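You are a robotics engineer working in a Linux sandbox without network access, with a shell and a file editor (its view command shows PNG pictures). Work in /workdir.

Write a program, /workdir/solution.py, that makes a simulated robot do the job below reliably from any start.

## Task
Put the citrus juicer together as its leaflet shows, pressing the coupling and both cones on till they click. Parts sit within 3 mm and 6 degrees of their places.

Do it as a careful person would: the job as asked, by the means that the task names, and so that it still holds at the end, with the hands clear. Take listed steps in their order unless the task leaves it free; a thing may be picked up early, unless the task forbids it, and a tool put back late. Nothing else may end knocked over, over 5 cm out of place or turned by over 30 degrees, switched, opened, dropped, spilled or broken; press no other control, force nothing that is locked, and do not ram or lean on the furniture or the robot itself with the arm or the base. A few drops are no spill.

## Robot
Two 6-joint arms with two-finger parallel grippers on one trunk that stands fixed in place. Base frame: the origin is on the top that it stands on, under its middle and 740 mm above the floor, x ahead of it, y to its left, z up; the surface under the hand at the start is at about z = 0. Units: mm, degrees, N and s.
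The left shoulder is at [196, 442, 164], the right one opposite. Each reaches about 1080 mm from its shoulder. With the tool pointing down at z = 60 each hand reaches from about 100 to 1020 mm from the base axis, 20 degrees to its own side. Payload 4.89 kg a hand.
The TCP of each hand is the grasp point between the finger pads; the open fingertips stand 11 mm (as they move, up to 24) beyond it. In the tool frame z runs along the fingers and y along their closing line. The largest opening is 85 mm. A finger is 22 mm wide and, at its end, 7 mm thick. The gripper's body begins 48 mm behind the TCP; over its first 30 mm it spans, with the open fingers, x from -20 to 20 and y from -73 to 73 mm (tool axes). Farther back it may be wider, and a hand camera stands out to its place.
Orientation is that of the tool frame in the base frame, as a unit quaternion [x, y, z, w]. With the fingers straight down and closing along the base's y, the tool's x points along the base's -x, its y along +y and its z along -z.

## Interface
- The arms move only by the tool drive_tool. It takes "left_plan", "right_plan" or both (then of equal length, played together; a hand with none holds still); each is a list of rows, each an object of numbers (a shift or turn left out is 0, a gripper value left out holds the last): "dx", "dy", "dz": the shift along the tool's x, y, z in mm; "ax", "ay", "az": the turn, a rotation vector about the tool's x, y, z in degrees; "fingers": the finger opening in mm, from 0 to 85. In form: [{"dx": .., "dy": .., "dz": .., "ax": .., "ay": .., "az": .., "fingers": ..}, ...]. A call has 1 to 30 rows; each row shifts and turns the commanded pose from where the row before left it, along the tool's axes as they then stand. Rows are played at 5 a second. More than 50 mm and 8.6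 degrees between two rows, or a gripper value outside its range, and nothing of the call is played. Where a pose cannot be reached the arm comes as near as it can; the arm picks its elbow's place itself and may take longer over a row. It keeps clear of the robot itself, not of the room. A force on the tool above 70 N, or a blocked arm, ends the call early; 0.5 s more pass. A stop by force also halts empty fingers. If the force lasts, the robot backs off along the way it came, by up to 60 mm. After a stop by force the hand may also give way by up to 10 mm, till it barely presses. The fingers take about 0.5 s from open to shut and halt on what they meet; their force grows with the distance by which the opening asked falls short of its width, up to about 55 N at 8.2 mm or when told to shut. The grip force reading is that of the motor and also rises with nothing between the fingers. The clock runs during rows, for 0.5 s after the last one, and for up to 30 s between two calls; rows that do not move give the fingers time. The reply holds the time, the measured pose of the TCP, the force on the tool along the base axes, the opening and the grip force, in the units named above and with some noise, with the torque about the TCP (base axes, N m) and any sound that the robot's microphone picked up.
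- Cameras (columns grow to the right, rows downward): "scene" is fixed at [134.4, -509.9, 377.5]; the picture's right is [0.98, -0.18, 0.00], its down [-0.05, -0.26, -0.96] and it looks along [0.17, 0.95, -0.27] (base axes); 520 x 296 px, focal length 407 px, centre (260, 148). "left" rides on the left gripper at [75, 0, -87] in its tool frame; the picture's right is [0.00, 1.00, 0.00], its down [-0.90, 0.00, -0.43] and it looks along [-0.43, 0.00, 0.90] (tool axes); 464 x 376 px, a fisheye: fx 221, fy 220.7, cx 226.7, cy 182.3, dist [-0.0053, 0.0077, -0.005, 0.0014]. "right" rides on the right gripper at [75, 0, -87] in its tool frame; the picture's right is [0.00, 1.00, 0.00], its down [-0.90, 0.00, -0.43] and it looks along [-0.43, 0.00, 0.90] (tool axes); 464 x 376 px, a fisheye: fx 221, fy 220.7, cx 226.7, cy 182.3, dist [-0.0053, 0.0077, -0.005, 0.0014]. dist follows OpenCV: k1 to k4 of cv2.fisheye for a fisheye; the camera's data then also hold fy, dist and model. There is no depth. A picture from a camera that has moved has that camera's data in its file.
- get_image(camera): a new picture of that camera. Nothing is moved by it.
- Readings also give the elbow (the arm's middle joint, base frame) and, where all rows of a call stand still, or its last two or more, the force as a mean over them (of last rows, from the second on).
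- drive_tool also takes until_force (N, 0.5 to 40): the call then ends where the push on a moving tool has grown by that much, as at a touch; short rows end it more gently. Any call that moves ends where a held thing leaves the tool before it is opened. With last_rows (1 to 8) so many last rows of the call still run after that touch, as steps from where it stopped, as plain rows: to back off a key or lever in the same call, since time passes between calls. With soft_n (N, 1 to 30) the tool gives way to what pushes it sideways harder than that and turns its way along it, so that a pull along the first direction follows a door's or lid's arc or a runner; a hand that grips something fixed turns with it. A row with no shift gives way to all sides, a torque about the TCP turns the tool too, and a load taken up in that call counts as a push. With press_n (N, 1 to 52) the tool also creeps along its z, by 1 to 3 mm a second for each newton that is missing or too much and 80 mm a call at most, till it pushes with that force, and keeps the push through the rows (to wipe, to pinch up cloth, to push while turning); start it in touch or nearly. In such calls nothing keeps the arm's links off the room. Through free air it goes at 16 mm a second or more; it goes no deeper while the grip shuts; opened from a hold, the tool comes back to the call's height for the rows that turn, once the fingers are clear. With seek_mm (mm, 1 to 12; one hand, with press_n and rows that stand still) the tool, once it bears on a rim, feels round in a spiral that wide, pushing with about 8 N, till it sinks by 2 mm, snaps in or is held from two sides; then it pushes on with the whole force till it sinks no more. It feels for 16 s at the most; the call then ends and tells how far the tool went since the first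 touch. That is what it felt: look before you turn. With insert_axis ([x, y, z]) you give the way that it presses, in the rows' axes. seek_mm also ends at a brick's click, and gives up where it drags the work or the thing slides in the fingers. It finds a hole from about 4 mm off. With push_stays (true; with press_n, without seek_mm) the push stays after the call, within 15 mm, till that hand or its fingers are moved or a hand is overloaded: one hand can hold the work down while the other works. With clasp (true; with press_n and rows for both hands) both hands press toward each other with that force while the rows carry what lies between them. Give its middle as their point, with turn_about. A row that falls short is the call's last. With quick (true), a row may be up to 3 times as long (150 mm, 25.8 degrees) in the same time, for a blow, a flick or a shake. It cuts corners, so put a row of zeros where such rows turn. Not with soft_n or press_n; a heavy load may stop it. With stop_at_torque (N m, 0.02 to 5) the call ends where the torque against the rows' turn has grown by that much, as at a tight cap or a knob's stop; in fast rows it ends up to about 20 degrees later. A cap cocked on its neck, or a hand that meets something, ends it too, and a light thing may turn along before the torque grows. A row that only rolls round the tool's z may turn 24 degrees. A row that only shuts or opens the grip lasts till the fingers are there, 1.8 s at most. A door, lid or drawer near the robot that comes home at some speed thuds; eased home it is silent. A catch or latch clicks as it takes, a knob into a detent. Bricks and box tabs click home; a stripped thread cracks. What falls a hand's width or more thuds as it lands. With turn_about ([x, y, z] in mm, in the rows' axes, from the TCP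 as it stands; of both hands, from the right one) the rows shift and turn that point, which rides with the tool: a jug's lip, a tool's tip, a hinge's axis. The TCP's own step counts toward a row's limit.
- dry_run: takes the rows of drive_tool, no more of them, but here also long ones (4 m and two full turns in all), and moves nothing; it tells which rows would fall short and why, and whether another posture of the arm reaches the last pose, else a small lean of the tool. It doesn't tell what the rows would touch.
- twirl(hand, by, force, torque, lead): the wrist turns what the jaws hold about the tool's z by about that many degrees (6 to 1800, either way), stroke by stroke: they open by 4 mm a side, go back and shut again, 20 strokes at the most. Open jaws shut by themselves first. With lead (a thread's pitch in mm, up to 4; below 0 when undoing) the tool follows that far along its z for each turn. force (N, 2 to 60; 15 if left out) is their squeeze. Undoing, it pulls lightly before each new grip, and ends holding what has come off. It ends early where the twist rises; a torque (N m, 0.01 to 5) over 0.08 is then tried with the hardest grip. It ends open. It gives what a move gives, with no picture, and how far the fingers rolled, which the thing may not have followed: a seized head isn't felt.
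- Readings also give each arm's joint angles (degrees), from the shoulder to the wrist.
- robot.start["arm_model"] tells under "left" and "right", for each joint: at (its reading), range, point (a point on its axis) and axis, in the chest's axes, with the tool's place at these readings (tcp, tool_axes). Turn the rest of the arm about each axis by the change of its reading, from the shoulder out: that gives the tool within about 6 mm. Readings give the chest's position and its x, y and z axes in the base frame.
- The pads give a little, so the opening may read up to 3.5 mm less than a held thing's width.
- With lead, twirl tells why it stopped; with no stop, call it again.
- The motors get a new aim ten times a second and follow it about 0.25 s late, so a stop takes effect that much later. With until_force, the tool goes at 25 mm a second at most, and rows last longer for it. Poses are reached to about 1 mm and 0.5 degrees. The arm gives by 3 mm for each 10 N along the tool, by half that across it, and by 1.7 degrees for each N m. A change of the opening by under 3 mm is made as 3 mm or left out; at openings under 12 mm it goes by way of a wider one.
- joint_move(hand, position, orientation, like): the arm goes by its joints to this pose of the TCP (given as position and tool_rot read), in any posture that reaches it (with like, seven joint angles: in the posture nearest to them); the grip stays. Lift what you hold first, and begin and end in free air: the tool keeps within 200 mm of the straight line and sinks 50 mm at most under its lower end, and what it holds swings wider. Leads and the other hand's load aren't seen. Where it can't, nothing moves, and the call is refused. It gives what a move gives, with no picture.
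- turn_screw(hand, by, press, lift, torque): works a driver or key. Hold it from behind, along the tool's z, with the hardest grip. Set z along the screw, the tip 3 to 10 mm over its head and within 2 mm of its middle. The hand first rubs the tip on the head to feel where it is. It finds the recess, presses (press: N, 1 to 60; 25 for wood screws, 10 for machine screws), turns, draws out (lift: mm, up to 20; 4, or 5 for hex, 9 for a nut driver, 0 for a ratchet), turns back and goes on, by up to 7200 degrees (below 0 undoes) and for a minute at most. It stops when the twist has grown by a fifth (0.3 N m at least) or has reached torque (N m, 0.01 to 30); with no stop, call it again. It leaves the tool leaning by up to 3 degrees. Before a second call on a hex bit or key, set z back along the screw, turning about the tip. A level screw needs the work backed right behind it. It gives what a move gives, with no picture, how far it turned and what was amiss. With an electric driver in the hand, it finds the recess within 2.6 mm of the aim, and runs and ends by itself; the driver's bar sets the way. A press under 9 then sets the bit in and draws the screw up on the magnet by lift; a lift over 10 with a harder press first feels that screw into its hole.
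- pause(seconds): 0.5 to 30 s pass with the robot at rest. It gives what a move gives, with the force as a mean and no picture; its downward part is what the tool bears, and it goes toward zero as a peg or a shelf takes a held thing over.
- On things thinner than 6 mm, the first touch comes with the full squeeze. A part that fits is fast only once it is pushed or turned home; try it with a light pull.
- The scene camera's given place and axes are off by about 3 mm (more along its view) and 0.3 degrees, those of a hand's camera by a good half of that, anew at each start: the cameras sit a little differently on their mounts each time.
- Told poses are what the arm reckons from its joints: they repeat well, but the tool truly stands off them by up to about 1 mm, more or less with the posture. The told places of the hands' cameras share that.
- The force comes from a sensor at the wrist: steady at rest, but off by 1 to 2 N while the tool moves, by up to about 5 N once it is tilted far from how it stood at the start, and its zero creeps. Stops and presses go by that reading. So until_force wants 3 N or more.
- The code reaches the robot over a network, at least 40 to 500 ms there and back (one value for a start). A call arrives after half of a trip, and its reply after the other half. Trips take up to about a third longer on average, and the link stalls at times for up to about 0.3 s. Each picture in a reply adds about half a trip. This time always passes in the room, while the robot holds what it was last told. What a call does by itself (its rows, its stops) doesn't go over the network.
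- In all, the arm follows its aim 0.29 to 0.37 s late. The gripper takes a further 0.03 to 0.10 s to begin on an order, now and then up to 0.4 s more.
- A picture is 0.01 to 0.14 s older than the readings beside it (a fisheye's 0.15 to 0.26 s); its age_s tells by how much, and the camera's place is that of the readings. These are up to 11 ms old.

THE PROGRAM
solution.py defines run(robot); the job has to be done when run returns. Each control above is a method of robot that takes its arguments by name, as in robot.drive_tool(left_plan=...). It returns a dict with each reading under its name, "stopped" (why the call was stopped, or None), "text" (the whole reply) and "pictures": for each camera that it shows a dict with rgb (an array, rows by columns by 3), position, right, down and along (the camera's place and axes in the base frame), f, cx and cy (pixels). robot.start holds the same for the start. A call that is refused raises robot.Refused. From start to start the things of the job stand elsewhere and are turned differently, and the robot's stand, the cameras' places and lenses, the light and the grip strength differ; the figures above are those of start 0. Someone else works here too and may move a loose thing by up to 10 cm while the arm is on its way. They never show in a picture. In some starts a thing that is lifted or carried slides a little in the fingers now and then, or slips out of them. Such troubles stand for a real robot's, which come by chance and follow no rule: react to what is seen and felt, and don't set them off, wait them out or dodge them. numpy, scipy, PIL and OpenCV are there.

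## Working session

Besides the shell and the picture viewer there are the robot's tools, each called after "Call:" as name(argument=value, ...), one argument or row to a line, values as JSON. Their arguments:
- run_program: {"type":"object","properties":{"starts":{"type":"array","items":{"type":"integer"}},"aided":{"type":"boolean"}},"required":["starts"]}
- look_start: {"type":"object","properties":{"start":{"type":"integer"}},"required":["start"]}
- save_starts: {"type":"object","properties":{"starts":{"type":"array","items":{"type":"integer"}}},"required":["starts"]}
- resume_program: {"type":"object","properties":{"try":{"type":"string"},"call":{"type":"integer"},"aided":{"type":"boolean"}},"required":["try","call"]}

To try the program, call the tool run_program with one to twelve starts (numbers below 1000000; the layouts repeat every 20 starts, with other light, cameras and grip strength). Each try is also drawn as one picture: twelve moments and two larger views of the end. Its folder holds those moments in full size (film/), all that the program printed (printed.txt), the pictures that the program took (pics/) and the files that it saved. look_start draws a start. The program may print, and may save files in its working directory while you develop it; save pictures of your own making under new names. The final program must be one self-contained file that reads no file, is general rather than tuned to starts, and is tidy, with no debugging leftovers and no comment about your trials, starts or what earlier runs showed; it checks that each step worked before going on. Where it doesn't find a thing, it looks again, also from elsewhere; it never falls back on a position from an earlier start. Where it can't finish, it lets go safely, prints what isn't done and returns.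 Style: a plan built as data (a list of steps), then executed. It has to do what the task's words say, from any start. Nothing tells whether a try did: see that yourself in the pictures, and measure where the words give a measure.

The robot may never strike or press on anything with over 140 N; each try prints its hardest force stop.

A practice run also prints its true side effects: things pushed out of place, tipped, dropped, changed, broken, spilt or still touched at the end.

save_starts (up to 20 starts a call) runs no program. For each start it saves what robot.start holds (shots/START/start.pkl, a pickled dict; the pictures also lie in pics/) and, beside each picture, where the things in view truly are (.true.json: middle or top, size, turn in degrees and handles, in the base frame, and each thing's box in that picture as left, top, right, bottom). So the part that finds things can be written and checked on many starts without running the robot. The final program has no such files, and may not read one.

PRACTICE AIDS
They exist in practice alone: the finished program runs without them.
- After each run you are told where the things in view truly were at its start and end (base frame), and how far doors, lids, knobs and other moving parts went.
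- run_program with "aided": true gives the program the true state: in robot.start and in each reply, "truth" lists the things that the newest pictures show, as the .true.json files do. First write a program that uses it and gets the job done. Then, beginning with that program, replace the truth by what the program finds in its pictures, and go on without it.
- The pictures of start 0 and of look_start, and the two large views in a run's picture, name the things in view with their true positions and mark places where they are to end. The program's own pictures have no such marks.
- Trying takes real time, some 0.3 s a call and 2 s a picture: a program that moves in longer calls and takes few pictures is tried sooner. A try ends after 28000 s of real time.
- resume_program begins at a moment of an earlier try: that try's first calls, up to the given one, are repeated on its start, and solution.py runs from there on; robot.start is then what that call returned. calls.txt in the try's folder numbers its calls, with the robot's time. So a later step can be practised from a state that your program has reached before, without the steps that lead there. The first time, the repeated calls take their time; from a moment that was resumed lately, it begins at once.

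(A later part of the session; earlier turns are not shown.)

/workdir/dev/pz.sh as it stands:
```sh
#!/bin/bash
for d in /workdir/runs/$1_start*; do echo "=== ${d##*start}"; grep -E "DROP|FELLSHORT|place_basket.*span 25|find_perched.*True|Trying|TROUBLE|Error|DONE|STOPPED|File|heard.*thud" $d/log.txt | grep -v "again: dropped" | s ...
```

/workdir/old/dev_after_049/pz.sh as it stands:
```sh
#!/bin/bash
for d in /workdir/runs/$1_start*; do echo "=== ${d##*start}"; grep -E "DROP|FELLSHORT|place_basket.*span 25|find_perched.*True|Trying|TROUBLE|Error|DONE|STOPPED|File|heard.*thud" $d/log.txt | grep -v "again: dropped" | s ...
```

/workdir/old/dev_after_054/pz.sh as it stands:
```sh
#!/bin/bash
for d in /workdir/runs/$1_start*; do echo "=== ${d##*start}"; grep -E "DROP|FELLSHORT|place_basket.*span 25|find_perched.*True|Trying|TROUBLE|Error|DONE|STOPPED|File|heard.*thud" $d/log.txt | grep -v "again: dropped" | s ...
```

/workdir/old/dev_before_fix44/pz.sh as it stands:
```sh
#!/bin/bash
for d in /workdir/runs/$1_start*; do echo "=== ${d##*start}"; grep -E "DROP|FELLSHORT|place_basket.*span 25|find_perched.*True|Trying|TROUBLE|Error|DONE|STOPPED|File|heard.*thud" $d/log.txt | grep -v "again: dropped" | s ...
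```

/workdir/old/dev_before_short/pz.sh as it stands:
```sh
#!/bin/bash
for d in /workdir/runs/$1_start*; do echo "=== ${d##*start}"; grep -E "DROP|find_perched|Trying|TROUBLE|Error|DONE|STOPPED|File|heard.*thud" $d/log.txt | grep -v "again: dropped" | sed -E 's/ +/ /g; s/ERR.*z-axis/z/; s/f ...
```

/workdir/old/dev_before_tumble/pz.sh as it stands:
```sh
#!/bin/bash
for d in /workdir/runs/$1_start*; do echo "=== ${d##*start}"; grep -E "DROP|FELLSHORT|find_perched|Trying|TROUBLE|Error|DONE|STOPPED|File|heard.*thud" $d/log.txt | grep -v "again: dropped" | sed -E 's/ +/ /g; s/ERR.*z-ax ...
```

```bash
cd /workdir && cut -c1-135 runs/060_start507/log.txt | sed -E 's/ +/ /g' | uniq | head -48; dev/pz.sh 060 6 | grep -v -E "STOPPED|thud|place_basket" | tr '\n' ' ' | cut -c1-1500
```

```text
 8 calibrate 0.7 [ 75.8 0.6 -87.3]
 8 look 0 r [ 314. -279. 431.]
 13 look 1 r [ 314. -100. 431.]
 23 calibrate 0.64 [ 75.7 0.4 -90.9]
 23 look 2 l [315. 80. 434.]
 28 look 3 l [316. 251. 436.]
 28 find pulp basket True at [ 532. -239.2 13. ] yaw 0 ERR [ 1. -1.2 0. ] yaw 76 tilt 0
 28 find motor base True at [140.8 145.3 37. ] yaw 0 ERR [-0.2 -0.7 -0. ] yaw 168 tilt 0
 28 find pulp control ring True at [146.2 -31. 11.5] yaw -35 ERR [ 0.2 -1. 0. ] yaw -0 tilt 0
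 28 find lemon cone True at [319.8 357.9 23. ] yaw 0 ERR [0.8 0.9 0. ] yaw 117 tilt 0
 28 find lime cone True at [342.6 -93.2 17. ] yaw 0 ERR [ 0.6 -0.2 0. ] yaw 154 tilt 0
 28 find dust cover True at [485.6 413.1 32. ] yaw 0 ERR [0.6 1.1 0. ] yaw -14 tilt 0
 28 find spindle holder True at [347.6 230.3 9. ] yaw 96 ERR [ 0.6 -0.7 0. ] yaw -180 tilt 0
 28 find drive coupling True at [428.5 -43. 11. ] yaw 84 lying ERR [ 0.5 -1. 0. ] yaw 1 tilt 91
 28 find juice pitcher False 
 28 search juice pitcher
 36 look 4 l [353. 83. 251.]
 36 find juice pitcher False 
 42 look 5 l [442. 43. 256.]
 42 find juice pitcher False 
 48 look 6 l [238. 52. 253.]
 48 find juice pitcher False 
 54 look 7 l [433. 224. 249.]
 54 find juice pitcher False 
 61 look 8 l [224. 237. 252.]
 61 find juice pitcher False 
 68 look 9 l [440. -97. 257.]
 68 find juice pitcher False 
 73 look 10 l [ 256. -122. 249.]
 73 find juice pitcher False 
 87 look 11 r [432. 404. 256.]
 87 find juice pitcher False 
 93 look 12 r [246. 418. 253.]
 93 find juice pitcher False 
 109 look 13 l [ 428. -276. 251.]
 109 find juice pitcher False 
 118 look 14 l [ 227. -264. 269.]
 118 find juice pitcher False 
TROUBLE the juice pitcher isn't to be seen
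cpu 4
=== 500 DONE === 501 ! a part slipped out of the right hand. DONE === 502 DONE === 503 ! a part slipped out of the left hand. ! no hand reaches the pitcher. ! the ring has moved. ! the left arm didn't get through. DONE === 504 ! the left arm didn't get through. ! a part slipped out of the right hand. DONE === 505 DONE === 506 DONE === 507 TROUBLE the pitcher isn't to be seen === 508 ! the pitcher has moved. DONE === 509 DONE === 510 ! the coupling didn't go in. DONE === 511 DONE 
```

```bash
cd /workdir && cat dev/env.py && wc -l dev/*.py
```

```text
import sys,pickle,glob,json,time
sys.path.insert(0,'/workdir/dev')
from sheet import *
for f in ('kin','motion','parts','plan','see','eyes','job'): exec(open(f'/workdir/dev/{f}.py').read())
def shots(run,start='*'): return pickle.load(open(glob.glob(f'/workdir/runs/{run:03d}_start{start}/shots.pkl')[0],'rb'))
def bgr(im): return np.ascontiguousarray(np.clip(im,0,255).astype(np.uint8)[...,::-1])
def survey(s):
    f=[g for g in glob.glob(f'/workdir/runs/*_start{s}/shots.pkl') if 9<=int(g.split('/')[3][:3])<=11][0]
    return pickle.load(open(f,'rb'))
_start=pickle.load(open('/workdir/shots/0/start.pkl','rb'))
class _R: start=_start
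_B=Body(_R)
MOUNT=np.array([75.,0,-87])
np.set_printoptions(suppress=True,linewidth=170)
def mkview(sh,err=np.zeros(3),fingers=True):
    h=sh['hand']; _B.state=sh['state']
    v=View(sh['pic'],_B.pose(h),MOUNT+err)
    if fingers:
        for b in finger_bodies(_B.gap(h)): v.hide(placed(v.tool,b))
        balls=joined(_B.shape(h)[:5]+_B.shape(_B.other(h))+[(MAST[None,:,:3],MAST[:,3])])
        v.hide_balls(balls[0][0],balls[1])
    return v
def draw(v,looks,pose,c=None,w=100,px=300,gain=1.0):
    c=pose[0] if c is None else c
    d=unit(c-v.camera[0]); u=unit(v.camera[1][:,0]-d*(v.camera[1][:,0]@d)); t=np.cross(d,u); D=np.linalg.norm(c-v.camera[0])
    g=(np.indices((px,px))[::-1]+.5)*w/px-w/2
    pix=v.project(c+g[0][...,None]*u+g[1][...,None]*t)
    im=bgr(v.sample(v.rgb,pix)*gain); im[v.sample(v.shown,pix)==0,0]=200
    for body,tint in looks:
        P=placed(pose,outline((v.camera[0]-pose[0])@pose[1],body))-v.camera[0]
        for p in np.stack([P@u,P@t],-1)/(P@d)[:,None]*D*px/w+px/2-.5: cv2.circle(im,tuple(np.round(p*16).astype(int)),10,(255,0,255),-1,cv2.LINE_AA,4)
    return im
exec(open('/workdir/dev/truth.py').read())
def allshots(*runs):
    for run in runs:
        for f in sorted(glob.glob(f'/workdir/runs/{run:03d}_start*/shots.pkl')):
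            yield int(f.split('/')[3][9:]),pickle.load(open(f,'rb'))
def stretch(im,lo=1,hi=60):
    a,b=np.percentile(im,[lo,hi]); return np.clip((im-a)/(b-a+1e-6)*255,0,255).astype(np.uint8)
PARTS={p.name:p for p in TN}
def calib(S):
    out={}
    for h in HANDS:
        V=[mkview(x,fingers=False) for x in S if x['tag']=='survey' and x['hand']==h][:1]
        p,sc=fit(V,PADS,V[0].tool,np.c_[np.diag([6,6,7]),np.zeros((3,3))]); out[h]=-compose(inverse(V[0].tool),p)[0]
    return out
def dataset(*runs):
    for run in runs:
        try: C=pickle.load(open(f'/tmp/calib{run}.pkl','rb'))
        except Exception: C={}
        for s,S in allshots(run):
            if s not in C: C[s]=calib(S); pickle.dump(C,open(f'/tmp/calib{run}.pkl','wb'))
            for x in S: x['err']=C[s][x['hand']]; x['start']=s; x['run']=run
            yield s,S
def V(x): return mkview(x,x['err'])
def slides(pose,r): return np.c_[r*pose[1][:2],np.zeros((2,3))]

def NV(x):
    h=x['hand']; _B.state=x['state']; v=View(x['pic'],_B.pose(h),x['mount']); v.shown=np.unpackbits(x['shown'])[:v.shown.size].reshape(v.shown.shape); return v
is_upright=lambda p:p[1][2,2]>0.9
    98 dev/aid.py
    16 dev/brief.py
     2 dev/ed.py
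     9 dev/ends.py
    60 dev/env.py
     1 dev/exp.py
    39 dev/exp_dry.py
    17 dev/exp_lean.py
     4 dev/exp_look.py
    39 dev/exp_nudge.py
    23 dev/exp_perch.py
    16 dev/exp_review.py
    38 dev/exp_ring.py
    72 dev/exp_ring2.py
    11 dev/exp_survey.py
     5 dev/exp_tmp.py
    36 dev/exp_topple.py
    16 dev/exp_twist.py
   425 dev/eyes.py
    56 dev/geo.py
    11 dev/inhand.py
   490 dev/job.py
   215 dev/kin.py
    33 dev/lg.py
    47 dev/lib0.py
    17 dev/looks.py
    76 dev/mech.py
   318 dev/motion.py
    11 dev/moves.py
   219 dev/parts.py
     6 dev/pick.py
   210 dev/plan.py
    17 dev/reach.py
    20 dev/res.py
   325 dev/see.py
    67 dev/see_old.py
    17 dev/sheet.py
     6 dev/show.py
    14 dev/slips.py
    10 dev/truth.py
    39 dev/tune.py
    13 dev/und.py
    25 dev/why.py
    11 dev/yaws.py
  3200 total
```

```bash
cd /workdir && cat dev/see.py
```

```text
# ---- Reading pictures ------------------------------------------------------------------------------------------------

# Tints: weights of red, green and blue that set a part off from what lies behind it.
LIGHT, DARK = (0.33, 0.33, 0.33), (-0.33, -0.33, -0.33)
ORANGE, BLUE = (0.7, 0.0, -0.7), (-0.7, 0.0, 0.7)
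YELLOW, GREEN = (-0.2, 0.8, -0.6), (-0.5, 0.8, -0.3)


class Look(NamedTuple):
    spot: tuple             # colour, radius and height by which the part is spotted from above
    outlines: list          # convex bodies, each with its tint (None where either side may be the lighter one)
    enough: float           # the match of the outlines from which on the part counts as seen
    marks: list = ()        # outlines that tell how it is turned
    facing: tuple = ()      # the side from which the marks show best
    sides: tuple = ()       # turns from that side, for views whose errors cancel when the marks are measured finely


# Colours: ranges of hue, saturation and brightness, in shares of the bench's colour.
ANY = (-999, 999)
GREENISH = (75, 135), (0.3, 9), ANY
GLINTING = "bare metal, which has no colour of its own but strong contrasts"
LOOKS = {
    BASKET: Look(
        (None, 60.5, 25.5),
        [(lathe((62.6, 25.7)), LIGHT), (lathe((59.5, 25.5)), DARK), (lathe((6.8, 7.4)), DARK)], 0.17),
    BASE: Look(
        (None, 52, 67.5),
        [(lathe((58, 5), (57.2, 54), (54.2, 67.5)), LIGHT), (lathe((54.2, 67.5)), LIGHT), (lathe((50.1, 67)), DARK)],
        0.21, [(box(range(-36, 37, 12), (-54,), (22, 40)), DARK)], (0, -1, 0.8), (8, -8, 0, 25, -25)),
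    RING: Look(
        (((5, 33), (0.2, 9), ANY), 44, 2),
        [(lathe((44.7, 0), (44.7, 3)), ORANGE), (lathe((11.2, 1.5)), BLUE)], 0.5,
        [(box((35.5, 41), (-8, 8), (2, 22)), None), (box((36, 41), (-8, 8), (21,)), LIGHT)],
        (-0.3, 0, 1), (30, -30, 0, 80, -80)),
    LEMON: Look(
        (((38, 64), (0.5, 9), ANY), 27, 14),
        [(lathe((28, 0), (27.3, 13), (22, 26), (13.6, 38), (2, 46)), YELLOW)], 0.55),
    LIME: Look((GREENISH, 20, 10), [(lathe((21.5, 0), (21.8, 2), (16.2, 18), (10.8, 27), (1.8, 34)), YELLOW)], 0.55),
    COVER: Look((GREENISH, 11, 58), [(lathe((10.5, 49), (10.2, 63.5)), GREEN)], 0.5),
    HOLDER: Look(
        (((22, 58), (0.14, 0.5), (0.5, 9)), 25, 16),
        [(box((-28, 28), (-22, 22), (0, 18)), ORANGE), (box((-28, 28), (-22, 22), (18,)), None)], 0.4),
    COUPLING: Look(((ANY, (-9, 0.45), (-9, 0.65)), 13, 13), [(lathe((10.6, 0), (10.6, 30)), DARK)], 0.55),
    PITCHER: Look(
        (None, 56.5, 59.5),
        [(lathe((58.3, 59.5)), LIGHT), (lathe((54.8, 59.5)), DARK), (lathe((48.3, 2.5)), LIGHT),
         (lathe((15.2, 39.3)), LIGHT), (lathe((11.7, 39.3)), DARK)], 0.14,
        [(box((55, 82), (-3.5, 3.5), (13, 19.5)), LIGHT), (box((55, 91), (-2.5, 2.5), (12, 56)), LIGHT)],
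        (0.3, 0.3, 1), (-20, -70, -45, 10, -100)),
    SPINDLE: Look(
        (GLINTING, 20, 7),
        [(lathe((5, 0), (5.4, 18), (5.4, 40)), LIGHT), (lathe((2.8, 18), (2.8, 54)), LIGHT)], 0.2)}
UNDERSIDE = [(lathe((49.5, 0)), LIGHT), (lathe((6.6, 0)), DARK), (lathe((62.6, 16), (62.6, 26)), None)]
# The basket's round edges: radius, height, the face from which they show, and whether they show from the side as well.
BASKET_EDGES = ((62.6, 25.7, 1, True), (62.6, 16, -1, True), (49.5, 0, -1, True),
                (59.5, 25.5, 1, False), (52.5, 18, 1, False))
SOCKET, BORE = [(lathe((5.4, 30)), DARK)], [(lathe((3.7, 30)), DARK)]
PADS = [*((box((-9.6, 10.7), (side * 42.2, side * 44.4), (-27.2, 7.7)), DARK) for side in (-1, 1)),
        *((box((10.7,), (side * 44.4, side * 49.6), (-27.2, 7.7)), None) for side in (-1, 1))]


def outline(eye, points, spacing=2.5):
    """Evenly spaced points along the edge of a convex body as it is seen from the eye."""
    ahead = unit(points.mean(axis=0) - eye)
    rays = points - eye
    flat = rays @ np.linalg.svd([ahead])[2][1:].T / np.maximum(rays @ ahead, 1)[:, None]
    hull = cv2.convexHull((flat * 1000).astype(np.float32), returnPoints=False)[:, 0]
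    hull = np.append(hull, hull[0])
    steps = np.linalg.norm(np.diff(flat[hull], axis=0), axis=1)
    length = np.append(0, np.cumsum(steps)) * np.linalg.norm(points.mean(axis=0) - eye)
    at = np.linspace(0, length[-1], int(np.clip(length[-1] / spacing, 16, 90)), endpoint=False)
    return np.stack([np.interp(at, length, points[hull, axis]) for axis in range(3)], axis=-1)


def doubled(vectors):
    """Vectors of the picture with their angle doubled, so that opposite ones are alike."""
    x, y = np.moveaxis(vectors, -1, 0)
    return np.stack([x * x - y * y, 2 * x * y], axis=-1)


def finger_bodies(gap):
    tip, half = tip_reach(gap), gap / 2
    sizes = ((12, half - 0.5, half + 8, tip - 40, tip + 1), (14, half + 5, half + 15, tip - 50, tip - 14),
             (19, half, half + 32, tip - 70, tip - 41), (22, 0, 78, -82, -48))
    return [box((-wide, wide), side * np.linspace(inner, outer, 4), (back, front))
            for side in (-1, 1) for wide, inner, outer, back, front in sizes]


class View:
    """A hand camera's picture, the pose that it was taken from, and where in it nothing is in the way."""

    def __init__(self, picture, tool, mount):
        self.rgb = cv2.GaussianBlur(picture["rgb"].astype(np.float32), (0, 0), 0.9)
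        self.tool = tool
        self.camera = tool[0] + tool[1] @ mount, np.array([picture[key] for key in ("right", "down", "along")]).T
        self.focal, self.centre = np.array([picture["f"], picture["fy"]]), np.array([picture["cx"], picture["cy"]])
        self.bend = [*picture["dist"][::-1], 1.0]
        rows, columns = np.indices(self.rgb.shape[:2])
        self.shown = (np.hypot(columns - self.centre[0], rows - self.centre[1]) < 1.04 * self.focal[0]).astype(np.uint8)
        self.shown[[0, 1, -2, -1]] = self.shown[:, [0, 1, -2, -1]] = 0
        self.fields = {}

    def project(self, points):
        local = (points - self.camera[0]) @ self.camera[1]
        off = np.maximum(np.hypot(local[..., 0], local[..., 1]), 1e-9)
        angle = np.arctan2(off, local[..., 2])
        bent = angle * np.polyval(self.bend, np.minimum(angle, 1.3) ** 2)
        return local[..., :2] * (bent / off)[..., None] * self.focal + self.centre

    def sample(self, image, pixels):
        flat = np.asarray(pixels, np.float32).reshape(-1, pixels.shape[-2], 2)
        return cv2.remap(image, flat, None, cv2.INTER_LINEAR).reshape(pixels.shape[:-1] + image.shape[2:])

    def sees(self, points):
        return self.sample(self.shown, self.project(points)) > 0

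    def hide(self, points):
        cv2.fillPoly(self.shown, [self.project(outline(self.camera[0], points)).round().astype(np.int32)], 0)

    def hide_balls(self, centres, radii):
        for centre, radius in zip(centres, radii):
            ray = centre - self.camera[0]
            if np.linalg.norm(ray) > radius + 20 and unit(ray) @ self.camera[1][:, 2] > 0:
                self.hide(centre + circle(1.1 * radius, 0, 12)[:, :2] @ np.linalg.svd([ray])[2][1:])

    def blurred(self):
        view = copy.copy(self)
        view.rgb, view.fields = cv2.GaussianBlur(self.rgb, (0, 0), 2), {}
        return view

    def slopes(self, tint):
        """The picture's gradient toward a tint, scaled so that all clear edges are about equally strong."""
        if tint not in self.fields:
            level = np.sqrt(self.rgb + 4) @ np.float32(tint)
            field = np.dstack([cv2.Scharr(level, -1, 1, 0), cv2.Scharr(level, -1, 0, 1)])
            size = np.linalg.norm(field, axis=-1)
            grain = np.percentile(size[self.shown > 0], 35)
            self.fields[tint] = field / (cv2.dilate(size, np.ones((5, 5))) + 3 * grain)[..., None]
        return self.fields[tint]

    def runs_along(self, loops, blur):
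        """At each point of the loops, how much the edges near it run along the loop, and whether it shows."""
        if blur not in self.fields:
            edges = doubled(self.slopes(LIGHT)) * self.shown[..., None]
            self.fields[blur] = blur * cv2.GaussianBlur(edges, (0, 0), blur)
        pixels = self.project(loops)
        tangents = unit(np.roll(pixels, -1, axis=-2) - np.roll(pixels, 1, axis=-2))
        along = -(self.sample(self.fields[blur], pixels) * doubled(tangents)).sum(axis=-1)
        return along, self.sample(self.shown, pixels)

    def from_above(self, image, xs, ys, height=0.0):
        """The image as it would lie on a level plane, and how much each cell of that plane counts."""
        points = box(xs, ys, [height]).reshape(len(xs), len(ys), 3)
        pixels = self.project(points)
        steep = (self.camera[0][2] - height) / np.linalg.norm(points - self.camera[0], axis=-1)
        return self.sample(image, pixels), np.float32(self.sample(self.shown, pixels) * np.maximum(steep - 0.45, 0))

    def tones(self):
        """The picture in shares of the bench's own colour, which takes the light and the camera's cast out of it."""
        if "tones" not in self.fields:
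            xs, ys = np.arange(120, 500, 10), self.camera[0][1] + np.arange(-400, 400, 10)
            colours, weights = self.from_above(self.rgb, xs, ys)
            self.fields["tones"] = self.rgb / np.median(colours[weights >= 0.5 * weights.max()] + 1, axis=0)
        return self.fields["tones"]

    def likeness(self, colour):
        """How much each pixel is of a colour (ranges of hue, saturation and brightness), or else of a light line."""
        if colour is GLINTING:
            level = np.log(self.rgb.mean(axis=-1) + 5)
            return 1.7 * np.tanh(10 * np.abs(cv2.GaussianBlur(level, (0, 0), 0.7) - cv2.GaussianBlur(level, (0, 0), 4)))
        if colour is None:
            level = np.sqrt(self.rgb.mean(axis=-1))
            ridge = level - cv2.GaussianBlur(level, (0, 0), 1.5)
            return np.tanh(ridge / (3 * np.median(np.abs(ridge[self.shown > 0]))))
        values = cv2.cvtColor(self.tones(), cv2.COLOR_RGB2HSV)
        low, high = np.float32(colour).T
        return np.clip(0.5 + np.minimum(values - low, high - values) / np.float32([10, 0.08, 0.2]), 0, 1).min(axis=-1)

    def matches(self, looks, pose, moves):
        """How well the outlines lie on the picture's edges after each small move, and how many of their points show."""
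        total, count = np.zeros(len(moves[0])), 0
        for body, tint in looks:
            points = outline((self.camera[0] - pose[0]) @ pose[1], body)
            pixels = self.project(placed(pose, points))
            normals = unit(np.roll(pixels, -1, axis=0) - np.roll(pixels, 1, axis=0))[:, ::-1] * [1, -1]
            normals *= -np.sign(((pixels - pixels.mean(axis=0)) * normals).sum())
            seen = self.sample(self.shown, pixels) > 0
            if seen.any():
                moved = self.project(placed(compose(pose, moves), points[seen]))
                along = (self.sample(self.slopes(tint or LIGHT), moved) * normals[seen]).sum(axis=-1)
                total += (along if tint else 1.3 * np.abs(along) - 0.3).sum(axis=-1)
                count += seen.sum()
        return total, count


STILL = np.zeros((1, 3)), np.eye(3)[None]


def match(views, looks, pose, moves=STILL):
    totals, counts = zip(*(view.matches(looks, pose, moves) for view in views))
    return sum(totals) / (sum(counts) + 5)


def best_step(views, looks, pose, steps, pivot):
    """The pose after the step (a shift and a turn about the pivot, in its axes) that matches best, and its match."""
    turns = turn(steps[:, 3:])
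    moves = steps[:, :3] + pivot - turns @ pivot, turns
    scores = match(views, looks, pose, moves)
    return compose(pose, pick_out(moves, scores.argmax())), scores.max()


def fit(views, looks, pose, spans, pivot=np.zeros(3)):
    """Shifts and turns a pose within the spans (the longest step of each kind) till its outlines match."""
    spans = np.array(spans, float)
    nearest = min(np.linalg.norm(view.camera[0] - pose[0]) / view.focal[0] for view in views)
    size = max(np.linalg.norm(body - pivot, axis=1).max() for body, _ in looks)
    reach = np.linalg.norm(spans[:, :3], axis=1) + size * np.radians(np.linalg.norm(spans[:, 3:], axis=1))
    counts = np.ceil(reach / (1.5 * nearest)).astype(int)
    for _ in range(4):
        steps = box(*(np.linspace(-1, 1, 2 * count + 1) for count in counts)) @ spans
        pose, score = best_step(views, looks, pose, steps, pivot)
        spans, counts = 1.1 * spans / counts[:, None], np.full(len(spans), 2)
    return pose, score


CELL = 3.0


def mosaic(views, image_of, xs, ys, height=0.0):
    flat = [view.from_above(image_of(view), xs, ys, height) for view in views]
    return sum(cue * weight for cue, weight in flat) / (sum(weight for _, weight in flat) + 0.02)


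def sightings(views, spot, xs, ys, level):
    """The likely places of a spot (colour, radius, height) above a level: a disc of the colour, or a ring of edges."""
    colour, radius, height = spot
    offsets = CELL * np.arange(-int(radius / CELL) - 6, int(radius / CELL) + 7)
    distance = np.hypot(offsets, offsets[:, None])
    inside = np.abs(distance - radius) < 2 if colour is None else distance < radius
    around = np.abs(distance - radius - (7 if colour is None else 11)) < 4
    cue = mosaic(views, lambda view: view.likeness(colour), xs, ys, level + height)
    score = cv2.filter2D(cue, -1, inside / inside.sum() - around / around.sum())
    peaks = np.argwhere(score >= np.maximum(cv2.dilate(score, np.ones((15, 15))), 0.35))
    return sorted(((score[i, j], np.array([xs[i], ys[j], level + 1])) for i, j in peaks), key=lambda entry: -entry[0])


def bench_edge(views):
    """Where the dark joint between the bench and the wall on the left runs, if it shows."""
    xs, ys = np.arange(130, 560, CELL), np.arange(400, 1300, CELL)
    total, count = np.zeros((2, len(ys)))
    for view in views:
        light, weight = view.from_above(view.tones().mean(axis=-1), xs, ys)
        weight = cv2.erode(weight, np.ones((1, 11)))
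        dip = np.minimum(np.roll(light, 4, axis=1), np.roll(light, -4, axis=1)) - light
        total += (weight * np.clip(dip / 0.06, -1, 1)).sum(axis=0)
        count += weight.sum(axis=0)
    score = total / (count + 3)
    return ys[score.argmax()], score.max()


def leaflet_place(views, edge):
    """The front edge and the middle of the white leaflet that stands behind the parts."""
    xs, ys = np.arange(420, 640, CELL), np.arange(edge - 800, edge, CELL)
    light = mosaic(views, lambda view: view.tones().min(axis=-1), xs, ys)
    step = np.clip(np.roll(light, -2, axis=0) - np.roll(light, 2, axis=0), 0, 0.3) / 0.3
    step = cv2.dilate(step, np.ones((3, 1)))[3:-3]
    along = np.abs(CELL * np.arange(-85, 86))
    score = ndimage.correlate1d(step, np.where(along < 210, 1.0, -1.0) / (420 / CELL), axis=1, mode="constant")
    i, j = np.unravel_index(score.argmax(), score.shape)
    return xs[i + 3], ys[j], score[i, j]


YAWS = np.arange(0, 360, 2.0)


def bearings(view, marks, position, slant):
    """For each yaw, how well the marks of a part with that slant match, and how many of their points show."""
    moves = np.zeros((5, 3)), turn(YAWS[:5, None] * UP) @ rz(-YAWS[2])
    result = np.zeros((2, len(YAWS)))
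    for first in range(0, len(YAWS), 5):
        pose = position, slant @ rz(YAWS[first + 2])
        result[0, first:first + 5], result[1, first:first + 5] = view.matches(marks, pose, moves)
    return result


def lettering(view, position):
    """The same for the dark brand name on the band round the motor base."""
    band = np.stack([circle(57.8, height, len(YAWS)) for height in range(16, 47)]) @ rz(90)
    rays = view.camera[0] - position - band[15]
    sharpness = (unit(rays) * unit(band[15] * [1, 1, 0])).sum(axis=-1) * view.focal[0] / np.linalg.norm(rays, axis=-1)
    weight = view.sees(position + band[6:-6]).all(axis=0) * np.clip(4 * sharpness - 1, 0, 1)
    light = view.sample(view.rgb, view.project(position + band)).mean(axis=-1) + 1
    dark = np.clip((1 - light / ndimage.grey_closing(light, (11, 1)))[11:20].max(axis=0) / 0.13, 0, 1)
    return 55 * ndimage.uniform_filter1d([weight * (2 * dark - 1), weight], 29, mode="wrap")


def basket_match(views, poses, edges, blur):
    """For each pose of the basket, how well those of its edges that face a camera lie on edges of the pictures."""
    total, count = 0, 0
    for (radius, height, face, outside), view in itertools.product(edges, views):
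        loops = placed(poses, circle(radius, height, 24))
        rays, outward = view.camera[0] - loops, loops - loops.mean(axis=1, keepdims=True)
        facing = face * (rays * poses[1][:, None, :, 2]).sum(axis=-1) > 0
        facing |= outside & ((rays * outward).sum(axis=-1) > 0)
        along, shown = view.runs_along(loops, blur)
        total, count = total + (facing * along).sum(axis=-1), count + (facing * shown).sum(axis=-1)
    return total / (count + 12 * len(edges))


def shows_slots(view, pose):
    """Whether the sixteen slots of the basket's floor are to be seen where the pose has them."""
    points = placed(pose, np.stack([circle(radius, 1.5, 96) for radius in (24, 30, 36)]))
    power = np.abs(np.fft.rfft(view.sample(view.rgb, view.project(points)).mean(axis=(0, 2)))) ** 2
    return view.sees(points).mean() > 0.7 and power[15:18].sum() > 0.4 * (power[8:40].sum() + 1000)


def hexagon(view, pose):
    """How plainly the hole in the coupling's top has six corners, and by how much they are turned against the pose."""
    rings = placed(pose, np.stack([circle(radius, 30, 60) for radius in (4.7, 5.2, 5.7)]))
    inside, edge, outside = view.sample(view.rgb, view.project(rings)).mean(axis=-1)
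    wave = np.fft.rfft(edge)[6] / 30
    return abs(wave) / max((outside - inside).mean(), 0.5), -np.angle(wave, deg=True) / 6
```

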